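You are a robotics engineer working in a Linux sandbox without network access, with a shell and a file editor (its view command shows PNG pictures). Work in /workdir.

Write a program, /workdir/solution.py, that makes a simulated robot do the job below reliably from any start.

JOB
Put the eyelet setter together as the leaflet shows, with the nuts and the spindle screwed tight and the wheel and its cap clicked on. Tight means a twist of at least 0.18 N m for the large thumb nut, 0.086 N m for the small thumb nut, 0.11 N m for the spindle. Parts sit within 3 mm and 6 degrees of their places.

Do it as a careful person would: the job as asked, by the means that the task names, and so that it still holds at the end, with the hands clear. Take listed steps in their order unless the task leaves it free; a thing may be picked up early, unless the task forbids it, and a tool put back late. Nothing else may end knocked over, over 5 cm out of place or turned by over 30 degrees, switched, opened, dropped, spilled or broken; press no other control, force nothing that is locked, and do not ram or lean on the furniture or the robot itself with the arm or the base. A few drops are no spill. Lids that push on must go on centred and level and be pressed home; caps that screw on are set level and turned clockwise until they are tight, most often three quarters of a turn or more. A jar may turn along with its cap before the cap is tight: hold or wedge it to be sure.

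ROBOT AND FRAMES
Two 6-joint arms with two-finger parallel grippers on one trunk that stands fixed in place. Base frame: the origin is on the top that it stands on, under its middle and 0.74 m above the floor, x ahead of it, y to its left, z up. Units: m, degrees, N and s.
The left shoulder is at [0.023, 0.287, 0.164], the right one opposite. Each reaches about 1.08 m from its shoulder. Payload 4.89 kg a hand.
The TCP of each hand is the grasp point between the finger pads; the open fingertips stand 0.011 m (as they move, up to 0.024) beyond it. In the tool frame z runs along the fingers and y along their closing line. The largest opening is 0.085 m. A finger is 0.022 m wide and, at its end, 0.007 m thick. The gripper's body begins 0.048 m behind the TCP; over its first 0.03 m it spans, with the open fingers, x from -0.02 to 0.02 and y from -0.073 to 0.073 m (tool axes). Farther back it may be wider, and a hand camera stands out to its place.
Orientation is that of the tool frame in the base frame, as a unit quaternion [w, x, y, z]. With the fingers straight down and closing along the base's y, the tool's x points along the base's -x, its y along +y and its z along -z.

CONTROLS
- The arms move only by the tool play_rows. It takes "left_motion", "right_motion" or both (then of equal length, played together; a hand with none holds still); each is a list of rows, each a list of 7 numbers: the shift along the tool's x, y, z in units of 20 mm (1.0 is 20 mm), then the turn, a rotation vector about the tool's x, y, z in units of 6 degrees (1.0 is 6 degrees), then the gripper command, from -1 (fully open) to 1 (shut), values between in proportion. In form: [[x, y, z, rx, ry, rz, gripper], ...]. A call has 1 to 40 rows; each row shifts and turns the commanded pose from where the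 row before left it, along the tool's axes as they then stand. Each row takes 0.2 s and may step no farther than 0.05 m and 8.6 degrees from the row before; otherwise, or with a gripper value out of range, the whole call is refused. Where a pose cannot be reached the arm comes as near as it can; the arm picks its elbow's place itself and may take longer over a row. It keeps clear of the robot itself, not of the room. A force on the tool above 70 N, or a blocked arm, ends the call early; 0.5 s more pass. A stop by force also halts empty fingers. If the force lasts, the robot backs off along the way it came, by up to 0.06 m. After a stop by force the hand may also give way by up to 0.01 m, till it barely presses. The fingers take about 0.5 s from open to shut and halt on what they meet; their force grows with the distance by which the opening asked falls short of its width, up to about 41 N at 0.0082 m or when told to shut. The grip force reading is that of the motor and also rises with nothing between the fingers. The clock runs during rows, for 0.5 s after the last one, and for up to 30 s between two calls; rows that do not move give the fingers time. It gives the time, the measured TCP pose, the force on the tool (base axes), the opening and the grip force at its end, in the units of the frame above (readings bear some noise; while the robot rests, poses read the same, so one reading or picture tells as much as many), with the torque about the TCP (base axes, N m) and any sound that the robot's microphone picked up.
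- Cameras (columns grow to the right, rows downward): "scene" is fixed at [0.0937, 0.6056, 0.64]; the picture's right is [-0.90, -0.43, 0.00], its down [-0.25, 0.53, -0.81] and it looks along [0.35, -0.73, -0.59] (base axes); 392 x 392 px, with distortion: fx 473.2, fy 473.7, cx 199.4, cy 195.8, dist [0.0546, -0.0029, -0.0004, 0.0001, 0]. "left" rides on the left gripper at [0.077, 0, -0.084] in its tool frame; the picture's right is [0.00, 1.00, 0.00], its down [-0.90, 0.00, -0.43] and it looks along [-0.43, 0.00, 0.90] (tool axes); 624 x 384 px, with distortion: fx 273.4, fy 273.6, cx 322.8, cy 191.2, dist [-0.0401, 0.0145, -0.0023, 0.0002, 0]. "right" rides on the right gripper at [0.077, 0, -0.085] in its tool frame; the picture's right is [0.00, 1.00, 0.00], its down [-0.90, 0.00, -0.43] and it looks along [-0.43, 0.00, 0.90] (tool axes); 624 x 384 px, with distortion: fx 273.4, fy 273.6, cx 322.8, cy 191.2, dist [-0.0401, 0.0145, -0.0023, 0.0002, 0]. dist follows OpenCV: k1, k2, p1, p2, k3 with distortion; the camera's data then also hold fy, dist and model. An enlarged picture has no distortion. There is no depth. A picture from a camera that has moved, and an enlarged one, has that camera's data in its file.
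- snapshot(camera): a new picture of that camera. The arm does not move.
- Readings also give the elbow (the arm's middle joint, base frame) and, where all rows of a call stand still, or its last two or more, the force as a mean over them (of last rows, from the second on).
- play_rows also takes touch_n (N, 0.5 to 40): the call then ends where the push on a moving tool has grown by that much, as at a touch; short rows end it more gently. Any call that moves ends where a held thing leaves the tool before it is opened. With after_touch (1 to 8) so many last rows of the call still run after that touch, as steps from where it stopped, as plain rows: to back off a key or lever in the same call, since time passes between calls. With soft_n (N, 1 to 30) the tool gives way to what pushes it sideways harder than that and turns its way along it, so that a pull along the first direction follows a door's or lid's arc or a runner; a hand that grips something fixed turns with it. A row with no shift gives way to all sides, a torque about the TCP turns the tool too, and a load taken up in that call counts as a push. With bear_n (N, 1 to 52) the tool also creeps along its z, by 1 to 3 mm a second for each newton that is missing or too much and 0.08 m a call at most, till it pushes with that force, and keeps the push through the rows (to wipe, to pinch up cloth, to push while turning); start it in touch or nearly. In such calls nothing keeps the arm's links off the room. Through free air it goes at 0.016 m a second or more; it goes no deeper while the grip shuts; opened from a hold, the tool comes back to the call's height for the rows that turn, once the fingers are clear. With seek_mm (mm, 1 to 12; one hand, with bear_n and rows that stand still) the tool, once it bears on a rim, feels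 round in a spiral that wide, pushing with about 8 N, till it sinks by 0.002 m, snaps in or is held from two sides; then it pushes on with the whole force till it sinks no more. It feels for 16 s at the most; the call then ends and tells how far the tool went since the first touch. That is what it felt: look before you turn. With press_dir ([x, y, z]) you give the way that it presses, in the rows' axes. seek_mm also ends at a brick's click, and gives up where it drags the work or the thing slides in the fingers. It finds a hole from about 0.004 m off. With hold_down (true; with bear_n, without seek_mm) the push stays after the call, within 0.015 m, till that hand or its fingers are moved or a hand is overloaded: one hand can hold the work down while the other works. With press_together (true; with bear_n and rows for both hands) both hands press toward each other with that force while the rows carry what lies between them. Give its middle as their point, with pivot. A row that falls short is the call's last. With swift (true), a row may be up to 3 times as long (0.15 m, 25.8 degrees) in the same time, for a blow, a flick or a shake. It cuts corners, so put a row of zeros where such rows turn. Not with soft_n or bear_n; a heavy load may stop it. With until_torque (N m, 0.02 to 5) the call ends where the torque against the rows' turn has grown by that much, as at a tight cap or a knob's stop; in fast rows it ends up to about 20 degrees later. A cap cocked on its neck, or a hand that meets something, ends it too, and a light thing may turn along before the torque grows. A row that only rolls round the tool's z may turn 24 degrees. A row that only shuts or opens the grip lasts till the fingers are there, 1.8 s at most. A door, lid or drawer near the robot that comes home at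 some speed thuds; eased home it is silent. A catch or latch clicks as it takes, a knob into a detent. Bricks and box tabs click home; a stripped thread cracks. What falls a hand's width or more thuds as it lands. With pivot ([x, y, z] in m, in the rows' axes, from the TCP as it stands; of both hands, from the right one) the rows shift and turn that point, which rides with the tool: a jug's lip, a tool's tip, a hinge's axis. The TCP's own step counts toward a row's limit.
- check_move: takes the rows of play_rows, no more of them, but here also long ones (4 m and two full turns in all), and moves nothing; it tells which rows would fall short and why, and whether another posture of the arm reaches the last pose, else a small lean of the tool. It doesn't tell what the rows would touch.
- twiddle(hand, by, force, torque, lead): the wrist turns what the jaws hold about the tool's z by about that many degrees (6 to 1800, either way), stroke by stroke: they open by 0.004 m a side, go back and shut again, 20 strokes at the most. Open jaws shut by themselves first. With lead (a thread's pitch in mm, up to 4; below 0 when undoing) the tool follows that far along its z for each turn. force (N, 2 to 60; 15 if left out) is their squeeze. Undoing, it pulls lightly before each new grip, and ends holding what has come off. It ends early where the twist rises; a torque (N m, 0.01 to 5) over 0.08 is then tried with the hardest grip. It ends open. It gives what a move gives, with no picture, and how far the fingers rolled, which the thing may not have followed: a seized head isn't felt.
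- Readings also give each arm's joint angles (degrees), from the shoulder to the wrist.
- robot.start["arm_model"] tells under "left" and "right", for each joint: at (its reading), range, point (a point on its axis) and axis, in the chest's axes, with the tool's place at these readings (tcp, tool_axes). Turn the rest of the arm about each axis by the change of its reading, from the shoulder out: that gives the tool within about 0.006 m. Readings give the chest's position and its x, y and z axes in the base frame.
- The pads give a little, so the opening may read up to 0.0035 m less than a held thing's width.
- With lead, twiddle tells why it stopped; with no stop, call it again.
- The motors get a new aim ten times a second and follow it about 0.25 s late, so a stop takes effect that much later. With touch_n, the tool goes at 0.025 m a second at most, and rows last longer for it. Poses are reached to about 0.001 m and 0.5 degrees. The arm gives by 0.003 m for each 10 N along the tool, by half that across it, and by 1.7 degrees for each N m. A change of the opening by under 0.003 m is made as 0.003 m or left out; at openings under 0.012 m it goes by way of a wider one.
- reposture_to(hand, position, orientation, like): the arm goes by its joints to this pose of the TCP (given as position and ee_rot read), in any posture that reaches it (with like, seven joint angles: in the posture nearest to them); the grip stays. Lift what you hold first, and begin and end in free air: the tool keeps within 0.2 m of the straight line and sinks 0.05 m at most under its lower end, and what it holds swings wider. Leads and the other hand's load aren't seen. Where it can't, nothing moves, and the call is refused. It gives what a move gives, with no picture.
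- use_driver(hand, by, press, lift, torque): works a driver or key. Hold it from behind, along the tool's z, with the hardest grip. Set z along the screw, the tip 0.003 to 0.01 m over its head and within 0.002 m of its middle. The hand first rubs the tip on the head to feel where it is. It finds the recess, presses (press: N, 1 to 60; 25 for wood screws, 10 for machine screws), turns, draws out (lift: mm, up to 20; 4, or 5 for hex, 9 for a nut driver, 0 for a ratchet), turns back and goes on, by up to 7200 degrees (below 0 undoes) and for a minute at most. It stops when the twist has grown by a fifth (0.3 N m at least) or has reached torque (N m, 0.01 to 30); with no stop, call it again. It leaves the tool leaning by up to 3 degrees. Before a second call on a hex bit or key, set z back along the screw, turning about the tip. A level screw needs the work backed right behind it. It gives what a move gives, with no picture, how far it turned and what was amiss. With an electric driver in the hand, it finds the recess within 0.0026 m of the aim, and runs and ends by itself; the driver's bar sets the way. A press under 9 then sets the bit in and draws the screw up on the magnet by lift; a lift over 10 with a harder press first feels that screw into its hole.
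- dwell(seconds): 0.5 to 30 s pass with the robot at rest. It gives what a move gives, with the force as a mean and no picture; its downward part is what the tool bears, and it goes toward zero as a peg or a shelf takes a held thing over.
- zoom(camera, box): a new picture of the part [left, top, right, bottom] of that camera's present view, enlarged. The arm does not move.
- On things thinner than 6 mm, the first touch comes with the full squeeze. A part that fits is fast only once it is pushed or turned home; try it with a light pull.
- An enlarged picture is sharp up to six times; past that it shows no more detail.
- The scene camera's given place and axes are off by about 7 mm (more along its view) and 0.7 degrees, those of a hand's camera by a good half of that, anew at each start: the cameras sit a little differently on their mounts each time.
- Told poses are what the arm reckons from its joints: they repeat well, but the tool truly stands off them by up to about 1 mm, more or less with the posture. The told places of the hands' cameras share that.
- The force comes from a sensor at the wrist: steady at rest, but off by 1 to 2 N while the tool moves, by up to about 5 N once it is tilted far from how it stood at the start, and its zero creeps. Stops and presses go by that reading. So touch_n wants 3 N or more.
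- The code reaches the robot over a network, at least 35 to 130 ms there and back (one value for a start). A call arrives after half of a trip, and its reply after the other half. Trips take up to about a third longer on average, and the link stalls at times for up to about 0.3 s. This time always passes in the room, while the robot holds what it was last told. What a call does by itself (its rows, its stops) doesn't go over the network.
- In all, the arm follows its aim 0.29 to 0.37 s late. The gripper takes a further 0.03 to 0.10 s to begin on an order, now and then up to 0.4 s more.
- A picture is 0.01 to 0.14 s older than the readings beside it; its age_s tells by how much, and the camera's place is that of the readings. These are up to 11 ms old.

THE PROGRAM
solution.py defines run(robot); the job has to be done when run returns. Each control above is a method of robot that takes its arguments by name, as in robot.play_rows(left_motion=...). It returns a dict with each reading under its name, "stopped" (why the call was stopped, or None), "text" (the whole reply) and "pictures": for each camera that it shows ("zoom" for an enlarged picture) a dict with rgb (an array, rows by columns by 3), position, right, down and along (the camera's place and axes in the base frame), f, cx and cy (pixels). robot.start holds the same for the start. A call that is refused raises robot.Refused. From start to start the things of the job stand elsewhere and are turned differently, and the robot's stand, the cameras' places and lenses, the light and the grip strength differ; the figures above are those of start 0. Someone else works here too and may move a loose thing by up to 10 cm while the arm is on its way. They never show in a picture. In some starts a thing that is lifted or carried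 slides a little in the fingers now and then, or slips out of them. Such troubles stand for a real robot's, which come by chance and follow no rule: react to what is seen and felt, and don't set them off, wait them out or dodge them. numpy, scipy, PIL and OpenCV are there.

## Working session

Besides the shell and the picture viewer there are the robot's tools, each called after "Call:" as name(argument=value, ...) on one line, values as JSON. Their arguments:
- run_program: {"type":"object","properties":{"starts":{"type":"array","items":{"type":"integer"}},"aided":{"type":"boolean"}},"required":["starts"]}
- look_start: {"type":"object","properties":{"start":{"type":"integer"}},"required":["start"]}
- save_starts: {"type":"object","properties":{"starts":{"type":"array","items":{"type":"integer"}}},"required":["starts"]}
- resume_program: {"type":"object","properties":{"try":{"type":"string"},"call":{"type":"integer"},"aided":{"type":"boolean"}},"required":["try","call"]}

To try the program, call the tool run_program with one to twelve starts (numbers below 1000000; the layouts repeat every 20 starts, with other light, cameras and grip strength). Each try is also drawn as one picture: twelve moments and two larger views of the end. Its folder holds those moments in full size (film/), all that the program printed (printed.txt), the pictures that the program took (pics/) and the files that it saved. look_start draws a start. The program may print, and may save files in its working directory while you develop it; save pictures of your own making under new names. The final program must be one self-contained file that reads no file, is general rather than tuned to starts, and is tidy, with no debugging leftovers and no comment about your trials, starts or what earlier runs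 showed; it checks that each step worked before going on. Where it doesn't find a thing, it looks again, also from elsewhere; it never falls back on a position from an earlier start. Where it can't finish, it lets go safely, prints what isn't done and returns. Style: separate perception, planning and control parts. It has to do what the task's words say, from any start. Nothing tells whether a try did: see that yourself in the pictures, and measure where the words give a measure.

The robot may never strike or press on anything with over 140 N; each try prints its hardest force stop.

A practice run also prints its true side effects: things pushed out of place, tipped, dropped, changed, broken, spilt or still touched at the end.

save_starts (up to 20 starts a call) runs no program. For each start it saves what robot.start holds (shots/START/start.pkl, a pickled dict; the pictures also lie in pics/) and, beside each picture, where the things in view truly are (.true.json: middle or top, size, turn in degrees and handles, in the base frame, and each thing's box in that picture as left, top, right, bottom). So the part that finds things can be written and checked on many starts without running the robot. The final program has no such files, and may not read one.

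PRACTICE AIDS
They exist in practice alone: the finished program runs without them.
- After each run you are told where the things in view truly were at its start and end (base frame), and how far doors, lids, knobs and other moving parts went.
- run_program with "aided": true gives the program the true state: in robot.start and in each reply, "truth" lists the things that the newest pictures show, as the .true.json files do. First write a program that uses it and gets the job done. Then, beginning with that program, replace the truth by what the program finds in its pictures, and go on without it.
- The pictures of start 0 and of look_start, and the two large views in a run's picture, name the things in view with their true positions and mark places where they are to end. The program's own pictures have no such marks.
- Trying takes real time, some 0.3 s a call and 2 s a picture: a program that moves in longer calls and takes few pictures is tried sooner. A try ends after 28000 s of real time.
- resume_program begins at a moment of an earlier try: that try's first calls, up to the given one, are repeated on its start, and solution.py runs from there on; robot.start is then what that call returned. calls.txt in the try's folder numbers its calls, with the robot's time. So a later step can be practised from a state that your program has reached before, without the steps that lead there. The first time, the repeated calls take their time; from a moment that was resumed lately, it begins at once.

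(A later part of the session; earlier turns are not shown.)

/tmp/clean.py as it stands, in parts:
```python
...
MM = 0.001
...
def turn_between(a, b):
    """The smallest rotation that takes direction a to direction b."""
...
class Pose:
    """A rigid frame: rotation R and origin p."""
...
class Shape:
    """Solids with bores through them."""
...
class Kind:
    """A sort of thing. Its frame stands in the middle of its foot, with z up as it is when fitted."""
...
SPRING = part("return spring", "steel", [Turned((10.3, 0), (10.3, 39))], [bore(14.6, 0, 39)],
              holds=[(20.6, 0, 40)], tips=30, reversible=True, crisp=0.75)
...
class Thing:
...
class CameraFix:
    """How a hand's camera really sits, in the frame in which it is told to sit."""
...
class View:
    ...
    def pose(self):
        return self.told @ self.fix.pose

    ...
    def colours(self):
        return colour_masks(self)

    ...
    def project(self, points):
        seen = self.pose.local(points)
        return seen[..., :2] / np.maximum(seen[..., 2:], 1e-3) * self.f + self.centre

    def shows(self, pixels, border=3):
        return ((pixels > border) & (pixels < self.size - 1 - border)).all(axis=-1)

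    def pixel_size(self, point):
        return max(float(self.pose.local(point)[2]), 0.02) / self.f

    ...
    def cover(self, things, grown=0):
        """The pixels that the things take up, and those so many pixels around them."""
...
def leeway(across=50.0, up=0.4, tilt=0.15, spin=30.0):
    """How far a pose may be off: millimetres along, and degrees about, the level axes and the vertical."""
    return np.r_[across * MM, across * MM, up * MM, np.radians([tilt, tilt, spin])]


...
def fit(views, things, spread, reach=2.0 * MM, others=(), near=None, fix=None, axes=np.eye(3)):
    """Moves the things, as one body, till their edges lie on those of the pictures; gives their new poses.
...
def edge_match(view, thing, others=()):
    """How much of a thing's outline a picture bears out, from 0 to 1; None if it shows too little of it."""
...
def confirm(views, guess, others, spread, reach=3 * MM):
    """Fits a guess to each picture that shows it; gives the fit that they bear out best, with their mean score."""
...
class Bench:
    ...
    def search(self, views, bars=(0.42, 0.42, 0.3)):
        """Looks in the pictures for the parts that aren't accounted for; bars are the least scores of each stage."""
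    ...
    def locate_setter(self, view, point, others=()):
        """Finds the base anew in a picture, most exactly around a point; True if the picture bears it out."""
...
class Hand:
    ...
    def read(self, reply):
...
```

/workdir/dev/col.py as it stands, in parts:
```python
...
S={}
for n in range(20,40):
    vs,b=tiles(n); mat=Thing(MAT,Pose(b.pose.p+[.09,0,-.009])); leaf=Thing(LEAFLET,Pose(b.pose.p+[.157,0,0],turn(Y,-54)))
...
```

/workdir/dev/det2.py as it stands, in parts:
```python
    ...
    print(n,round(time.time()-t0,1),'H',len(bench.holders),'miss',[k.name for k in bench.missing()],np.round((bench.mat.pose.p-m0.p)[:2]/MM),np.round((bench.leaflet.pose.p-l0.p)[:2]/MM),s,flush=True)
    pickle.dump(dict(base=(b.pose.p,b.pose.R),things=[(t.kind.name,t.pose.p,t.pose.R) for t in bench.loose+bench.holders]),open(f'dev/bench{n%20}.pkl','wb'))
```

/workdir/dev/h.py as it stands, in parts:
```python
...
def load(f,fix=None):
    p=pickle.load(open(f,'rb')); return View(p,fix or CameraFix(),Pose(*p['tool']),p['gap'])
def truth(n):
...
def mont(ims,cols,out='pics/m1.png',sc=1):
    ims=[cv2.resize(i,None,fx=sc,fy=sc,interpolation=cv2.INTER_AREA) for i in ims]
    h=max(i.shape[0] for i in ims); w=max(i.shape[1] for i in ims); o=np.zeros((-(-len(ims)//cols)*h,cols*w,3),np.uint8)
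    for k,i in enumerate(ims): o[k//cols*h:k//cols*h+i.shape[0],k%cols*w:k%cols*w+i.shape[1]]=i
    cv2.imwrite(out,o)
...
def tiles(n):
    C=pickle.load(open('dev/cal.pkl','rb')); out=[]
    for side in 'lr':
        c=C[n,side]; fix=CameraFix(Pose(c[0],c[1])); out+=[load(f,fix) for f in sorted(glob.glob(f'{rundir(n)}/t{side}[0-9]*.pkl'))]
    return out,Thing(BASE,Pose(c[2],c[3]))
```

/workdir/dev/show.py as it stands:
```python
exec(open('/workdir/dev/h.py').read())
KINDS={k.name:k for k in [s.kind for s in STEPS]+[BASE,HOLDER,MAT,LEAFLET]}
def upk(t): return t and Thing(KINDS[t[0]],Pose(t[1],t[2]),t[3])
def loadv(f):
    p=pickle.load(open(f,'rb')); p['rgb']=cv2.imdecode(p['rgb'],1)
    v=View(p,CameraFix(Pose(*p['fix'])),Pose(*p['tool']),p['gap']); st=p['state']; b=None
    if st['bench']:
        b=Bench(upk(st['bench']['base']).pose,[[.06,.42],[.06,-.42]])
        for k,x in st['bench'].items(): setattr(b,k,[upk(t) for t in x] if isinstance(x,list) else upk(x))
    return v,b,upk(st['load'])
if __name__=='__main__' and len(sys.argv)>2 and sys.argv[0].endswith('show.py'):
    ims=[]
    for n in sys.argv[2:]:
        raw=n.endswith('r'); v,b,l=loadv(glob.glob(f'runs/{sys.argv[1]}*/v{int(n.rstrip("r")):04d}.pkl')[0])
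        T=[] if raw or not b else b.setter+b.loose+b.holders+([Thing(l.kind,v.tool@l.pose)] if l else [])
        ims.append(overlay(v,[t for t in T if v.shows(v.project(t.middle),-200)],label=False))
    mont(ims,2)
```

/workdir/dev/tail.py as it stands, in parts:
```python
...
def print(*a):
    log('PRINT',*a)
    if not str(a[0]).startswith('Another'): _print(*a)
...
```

```bash
cd /workdir && export OMP_NUM_THREADS=1 && cat > /tmp/t.py <<'EE'
exec(open('/workdir/dev/show.py').read())
R='runs/033_start62/v%04d.pkl'
for ns in ((174,177,180),(186,189,192),(205,208,211),(224,227,230),(262,265,268),(319,322,325)):
    V=[loadv(R%n) for n in ns]; views=[v for v,_,_ in V]; b=V[0][1]
    before=list(b.loose); b.search(views,(0.5,0.48,0.48))
    T=[x for x in b.loose if x not in before]
    print(ns,[(np.round(t.middle/MM),np.round(t.pose.axis,2),round(t.score,2)) for t in T])
# calibration
for s in (50,52,55,57,62,63):
    fs=sorted(glob.glob(f'runs/033_start{s}/v*.pkl'))[2:6]
    V=[loadv(f) for f in fs]; views=[v for v,_,_ in V]; base=V[0][1].base; fix=CameraFix()
    for v in views: v.fix=fix
    p0=base.pose; out=[]
    for reach in (24,12,6,2):
        base.pose=fit(views,[base],leeway(50,.01,.01,5),reach*MM,fix=fix)[0]; out.append(round(min(edge_match(v,base) for v in views),2))
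    print(s,out,np.round((base.pose.p-p0.p)/MM,1),np.round(fix.pose.p/MM,1))
# setter lost
for n in (452,474,477):
    v,b,l=loadv(f'runs/033_start55/v{n:04d}.pkl'); p0=b.base.pose; t0=time.time()
    print(b.locate_setter(v,b.base.pose.p+Z*.12,[Thing(l.kind,v.tool@l.pose)]),round(b.base.score,2),np.round(b.base.pose.p/MM,1),round(b.base.pose.yaw,1),round(time.time()-t0,1))
t=[t for t in truth(37) if t['name']=='spindle']; print(t)
EE
python3 /tmp/t.py
```

```text
(174, 177, 180) [(array([232., 131.,  17.]), array([ 0.83, -0.55,  0.08]), 0.6)]
(186, 189, 192) [(array([230., 119.,  19.]), array([ 1., -0.,  0.]), 0.56)]
(205, 208, 211) [(array([229., 119.,  19.]), array([ 1.  , -0.  ,  0.01]), 0.6)]
(224, 227, 230) [(array([230., 119.,  19.]), array([ 1.  , -0.  ,  0.01]), 0.57)]
(262, 265, 268) [(array([230., 119.,  20.]), array([ 1.  , -0.  ,  0.01]), 0.59)]
(319, 322, 325) [(array([230., 119.,  20.]), array([ 1.  , -0.  ,  0.01]), 0.58)]
50 [0.62, 0.62, 0.62, 0.62] [ 8.5  4.1 -0. ] [1.2 6.  0.6]
52 [0.68, 0.68, 0.68, 0.68] [-3.4 -1.2 -0. ] [ 0.9 -1.4 -5.5]
55 [0.7, 0.7, 0.7, 0.7] [ 2.  1. -0.] [ 1.3  1.4 -2.3]
57 [0.67, 0.67, 0.67, 0.67] [ 7.4 -0.9  0. ] [-0.6  1.9 11.7]
62 [0.69, 0.69, 0.69, 0.69] [-4.5  1.5 -0. ] [ 2.1  1.8 -6.4]
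63 [0.68, 0.68, 0.68, 0.68] [ 2.4 -0.7 -0. ] [-0.2  2.1 -3.9]
True 0.54 [316.3 -49.5   9. ] -0.9 1.0
True 0.48 [316.3 -49.8   9. ] -1.0 0.9
True 0.49 [316.6 -49.8   9. ] -1.0 0.9
[{'name': 'spindle', 'centre': [0.397, -0.317, 0.022], 'size': [0.026, 0.026, 0.056], 'yaw': 131.0, 'tilt': 90, 'foot_top_z': [0.009, 0.035]}]
```

```bash
cd /workdir && export OMP_NUM_THREADS=1 && cat > /tmp/t.py <<'EE'
exec(open('/workdir/dev/show.py').read())
from collections import defaultdict
def bare(view,thing,others=()):
    value=view.smooth.max(axis=2)/255
    busy=cv2.morphologyEx(value,cv2.MORPH_GRADIENT,np.ones((9,9)))>0.2
    m=view.colours['mat']&~busy
    holes=[Thing(Kind("hole",Shape([h])),thing.pose) for h in thing.kind.shape.bores]
    x=m[view.cover([thing])&~view.cover([view.fingers,*holes])]
    return x.mean() if len(x)>50 else None
R='runs/033_start62/v%04d.pkl'
for n in (186,189,192):
    v,b,_=loadv(R%n)
    for mid,ax in (([230,119,19],[1,0,0]),([232.5,130.3,19],[.83,-.55,0])):
        Rr=turn_between(Z,ax); t=Thing(SPRING,Pose(np.array(mid)*MM-Rr@SPRING.shape.middle,Rr)); t2=confirm([v],t,[],leeway(5,1,4,10))
        print(n,mid,round(bare(v,t),2),round(t2.score,2),np.round(t2.middle/MM))
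D=defaultdict(list)
for s in (50,52,55,57,62,63):
    for f in sorted(glob.glob(f'runs/033_start{s}/v*.pkl'))[14:60]:
        v,b,l=loadv(f)
        for t in b.loose+b.holders:
            if v.shows(v.project(t.middle),30) and (edge_match(v,t) or 0)>.3:
                x=bare(v,t)
                if x is not None: D[t.kind.name].append(x)
for n in range(20,40,2):
    vs,b=tiles(n); d=pickle.load(open(f'dev/bench{n%20}.pkl','rb'))
    for k,p,Rr in d['things']:
        t=Thing(KINDS[k],Pose(p,Rr))
        for v in vs:
            if v.shows(v.project(t.middle),30) and (edge_match(v,t) or 0)>.3:
                x=bare(v,t)
                if x is not None: D[k].append(x)
for k,x in D.items(): print(k,len(x),np.round(np.percentile(x,[50,90,97,100]),2))
EE
python3 /tmp/t.py
```

```text
186 [230, 119, 19] 0.46 0.67 [228. 117.  19.]
186 [232.5, 130.3, 19] 0.02 0.5 [233. 128.  17.]
189 [230, 119, 19] 0.28 0.77 [230. 120.  19.]
189 [232.5, 130.3, 19] 0.26 0.51 [232. 130.  18.]
192 [230, 119, 19] 0.41 0.21 [230. 120.  19.]
192 [232.5, 130.3, 19] 0.12 0.47 [233. 130.  19.]
cloth fence 34 [0.   0.   0.   0.02]
buffer 102 [0.   0.   0.01 0.02]
large thumb nut 78 [0.   0.   0.01 0.03]
holder 60 [0.   0.01 0.02 0.03]
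lower die 28 [0.   0.   0.01 0.01]
small thumb nut 29 [0.   0.03 0.04 0.04]
return spring 52 [0.09 0.19 0.25 0.29]
yoke 22 [0.   0.02 0.02 0.03]
ram plate 20 [0.03 0.19 0.21 0.22]
hub cap 43 [0.   0.01 0.02 0.03]
hand wheel 25 [0.   0.01 0.49 0.63]
top punch 22 [0.   0.   0.01 0.01]
spindle 19 [0.13 0.22 0.25 0.27]
```

```bash
cd /workdir && export OMP_NUM_THREADS=1 && python3 - <<'EE'
s=open('/tmp/t.py').read()
a=s.index('    busy='); b=s.index('    holes=')
s=s[:a]+"    k=np.ones((7,7)); m=cv2.erode(value,k)>0.66*cv2.dilate(value,k)\n"+s[b:]
s=s.replace("for k,x in D.items(): print","for k,x in D.items():\n  if 'spring' in k: print")
s=s.replace("[14:60]","[14:]").replace("for t in b.loose+b.holders:","for t in [t for t in b.loose+([Thing(l.kind,v.tool@l.pose)] if l else []) if t.kind is SPRING]:").replace("(50,52,55,57,62,63)","(50,52,55,57,63)").replace("range(20,40,2)","range(20,40)").replace("t=Thing(KINDS[k],Pose(p,Rr))","t=Thing(KINDS[k],Pose(p,Rr))\n        if t.kind is not SPRING: continue")
open('/tmp/t.py','w').write(s)
EE
python3 /tmp/t.py
```

```text
186 [230, 119, 19] 0.51 0.67 [228. 117.  19.]
186 [232.5, 130.3, 19] 0.37 0.5 [233. 128.  17.]
189 [230, 119, 19] 0.52 0.77 [230. 120.  19.]
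189 [232.5, 130.3, 19] 0.35 0.51 [232. 130.  18.]
192 [230, 119, 19] 0.55 0.21 [230. 120.  19.]
192 [232.5, 130.3, 19] 0.29 0.47 [233. 130.  19.]
return spring 107 [0.22 0.41 0.46 0.5 ]
```

```bash
cd /workdir && export OMP_NUM_THREADS=1 && python3 - <<'EE'
s=open('/tmp/t.py').read()
s=s.replace("k=np.ones((7,7));","n=2*int(2.5*MM/view.pixel_size(thing.middle))+1; k=np.ones((n,n));").replace("0.66*","0.7*")
open('/tmp/t.py','w').write(s)
EE
python3 /tmp/t.py; cat > /tmp/t2.py <<'EE'
exec(open('/workdir/dev/show.py').read())
ims=[]
for n in (186,189,192):
    v,b,_=loadv('runs/033_start62/v%04d.pkl'%n); u=v.project(np.array([232.5,130.3,19])*MM).astype(int); s=int(.035/v.pixel_size([.23,.13,.02]))
    ims.append(cv2.resize(v.rgb[max(u[1]-s,0):u[1]+s,u[0]-s:u[0]+s,::-1],(400,400),interpolation=cv2.INTER_CUBIC))
mont(ims,3)
EE
python3 /tmp/t2.py
```

```text
186 [230, 119, 19] 0.36 0.67 [228. 117.  19.]
186 [232.5, 130.3, 19] 0.01 0.5 [233. 128.  17.]
189 [230, 119, 19] 0.29 0.77 [230. 120.  19.]
189 [232.5, 130.3, 19] 0.04 0.51 [232. 130.  18.]
192 [230, 119, 19] 0.41 0.21 [230. 120.  19.]
192 [232.5, 130.3, 19] 0.02 0.47 [233. 130.  19.]
return spring 107 [0.06 0.22 0.26 0.28]
```

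View /workdir/pics/m1.png

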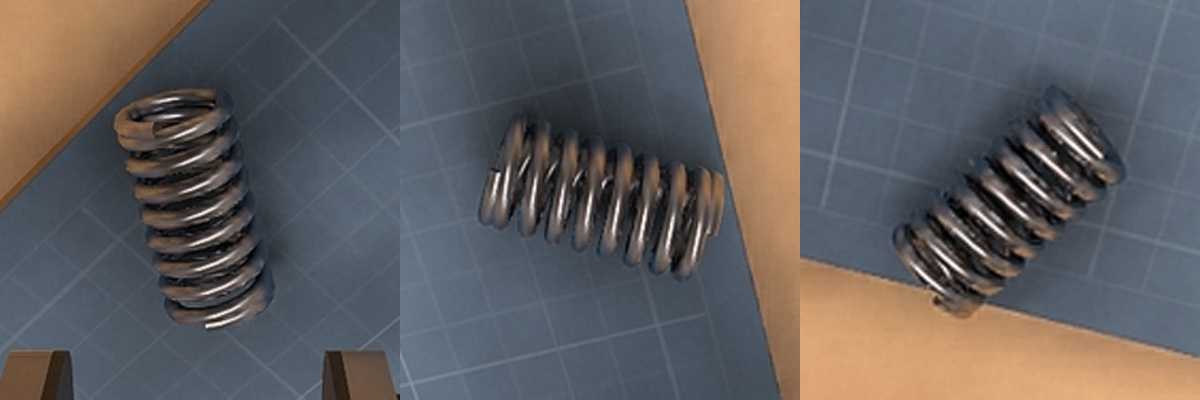

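```bash
cd /workdir && wc -l src/*.py && cat /tmp/t.py
```

```text
  109 src/a_head.py
  141 src/b_shapes.py
  185 src/c_things.py
  177 src/d_see.py
  193 src/e_find.py
  202 src/e_know.py
  324 src/f_plan.py
  188 src/g_control.py
  489 src/h_job.py
 2008 total
exec(open('/workdir/dev/show.py').read())
from collections import defaultdict
def bare(view,thing,others=()):
    value=view.smooth.max(axis=2)/255
    n=2*int(2.5*MM/view.pixel_size(thing.middle))+1; k=np.ones((n,n)); m=cv2.erode(value,k)>0.7*cv2.dilate(value,k)
    holes=[Thing(Kind("hole",Shape([h])),thing.pose) for h in thing.kind.shape.bores]
    x=m[view.cover([thing])&~view.cover([view.fingers,*holes])]
    return x.mean() if len(x)>50 else None
R='runs/033_start62/v%04d.pkl'
for n in (186,189,192):
    v,b,_=loadv(R%n)
    for mid,ax in (([230,119,19],[1,0,0]),([232.5,130.3,19],[.83,-.55,0])):
        Rr=turn_between(Z,ax); t=Thing(SPRING,Pose(np.array(mid)*MM-Rr@SPRING.shape.middle,Rr)); t2=confirm([v],t,[],leeway(5,1,4,10))
        print(n,mid,round(bare(v,t),2),round(t2.score,2),np.round(t2.middle/MM))
D=defaultdict(list)
for s in (50,52,55,57,63):
    for f in sorted(glob.glob(f'runs/033_start{s}/v*.pkl'))[14:]:
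        v,b,l=loadv(f)
        for t in [t for t in b.loose+([Thing(l.kind,v.tool@l.pose)] if l else []) if t.kind is SPRING]:
            if v.shows(v.project(t.middle),30) and (edge_match(v,t) or 0)>.3:
                x=bare(v,t)
                if x is not None: D[t.kind.name].append(x)
for n in range(20,40):
    vs,b=tiles(n); d=pickle.load(open(f'dev/bench{n%20}.pkl','rb'))
    for k,p,Rr in d['things']:
        t=Thing(KINDS[k],Pose(p,Rr))
        if t.kind is not SPRING: continue
        for v in vs:
            if v.shows(v.project(t.middle),30) and (edge_match(v,t) or 0)>.3:
                x=bare(v,t)
                if x is not None: D[k].append(x)
for k,x in D.items():
  if 'spring' in k: print(k,len(x),np.round(np.percentile(x,[50,90,97,100]),2))
```

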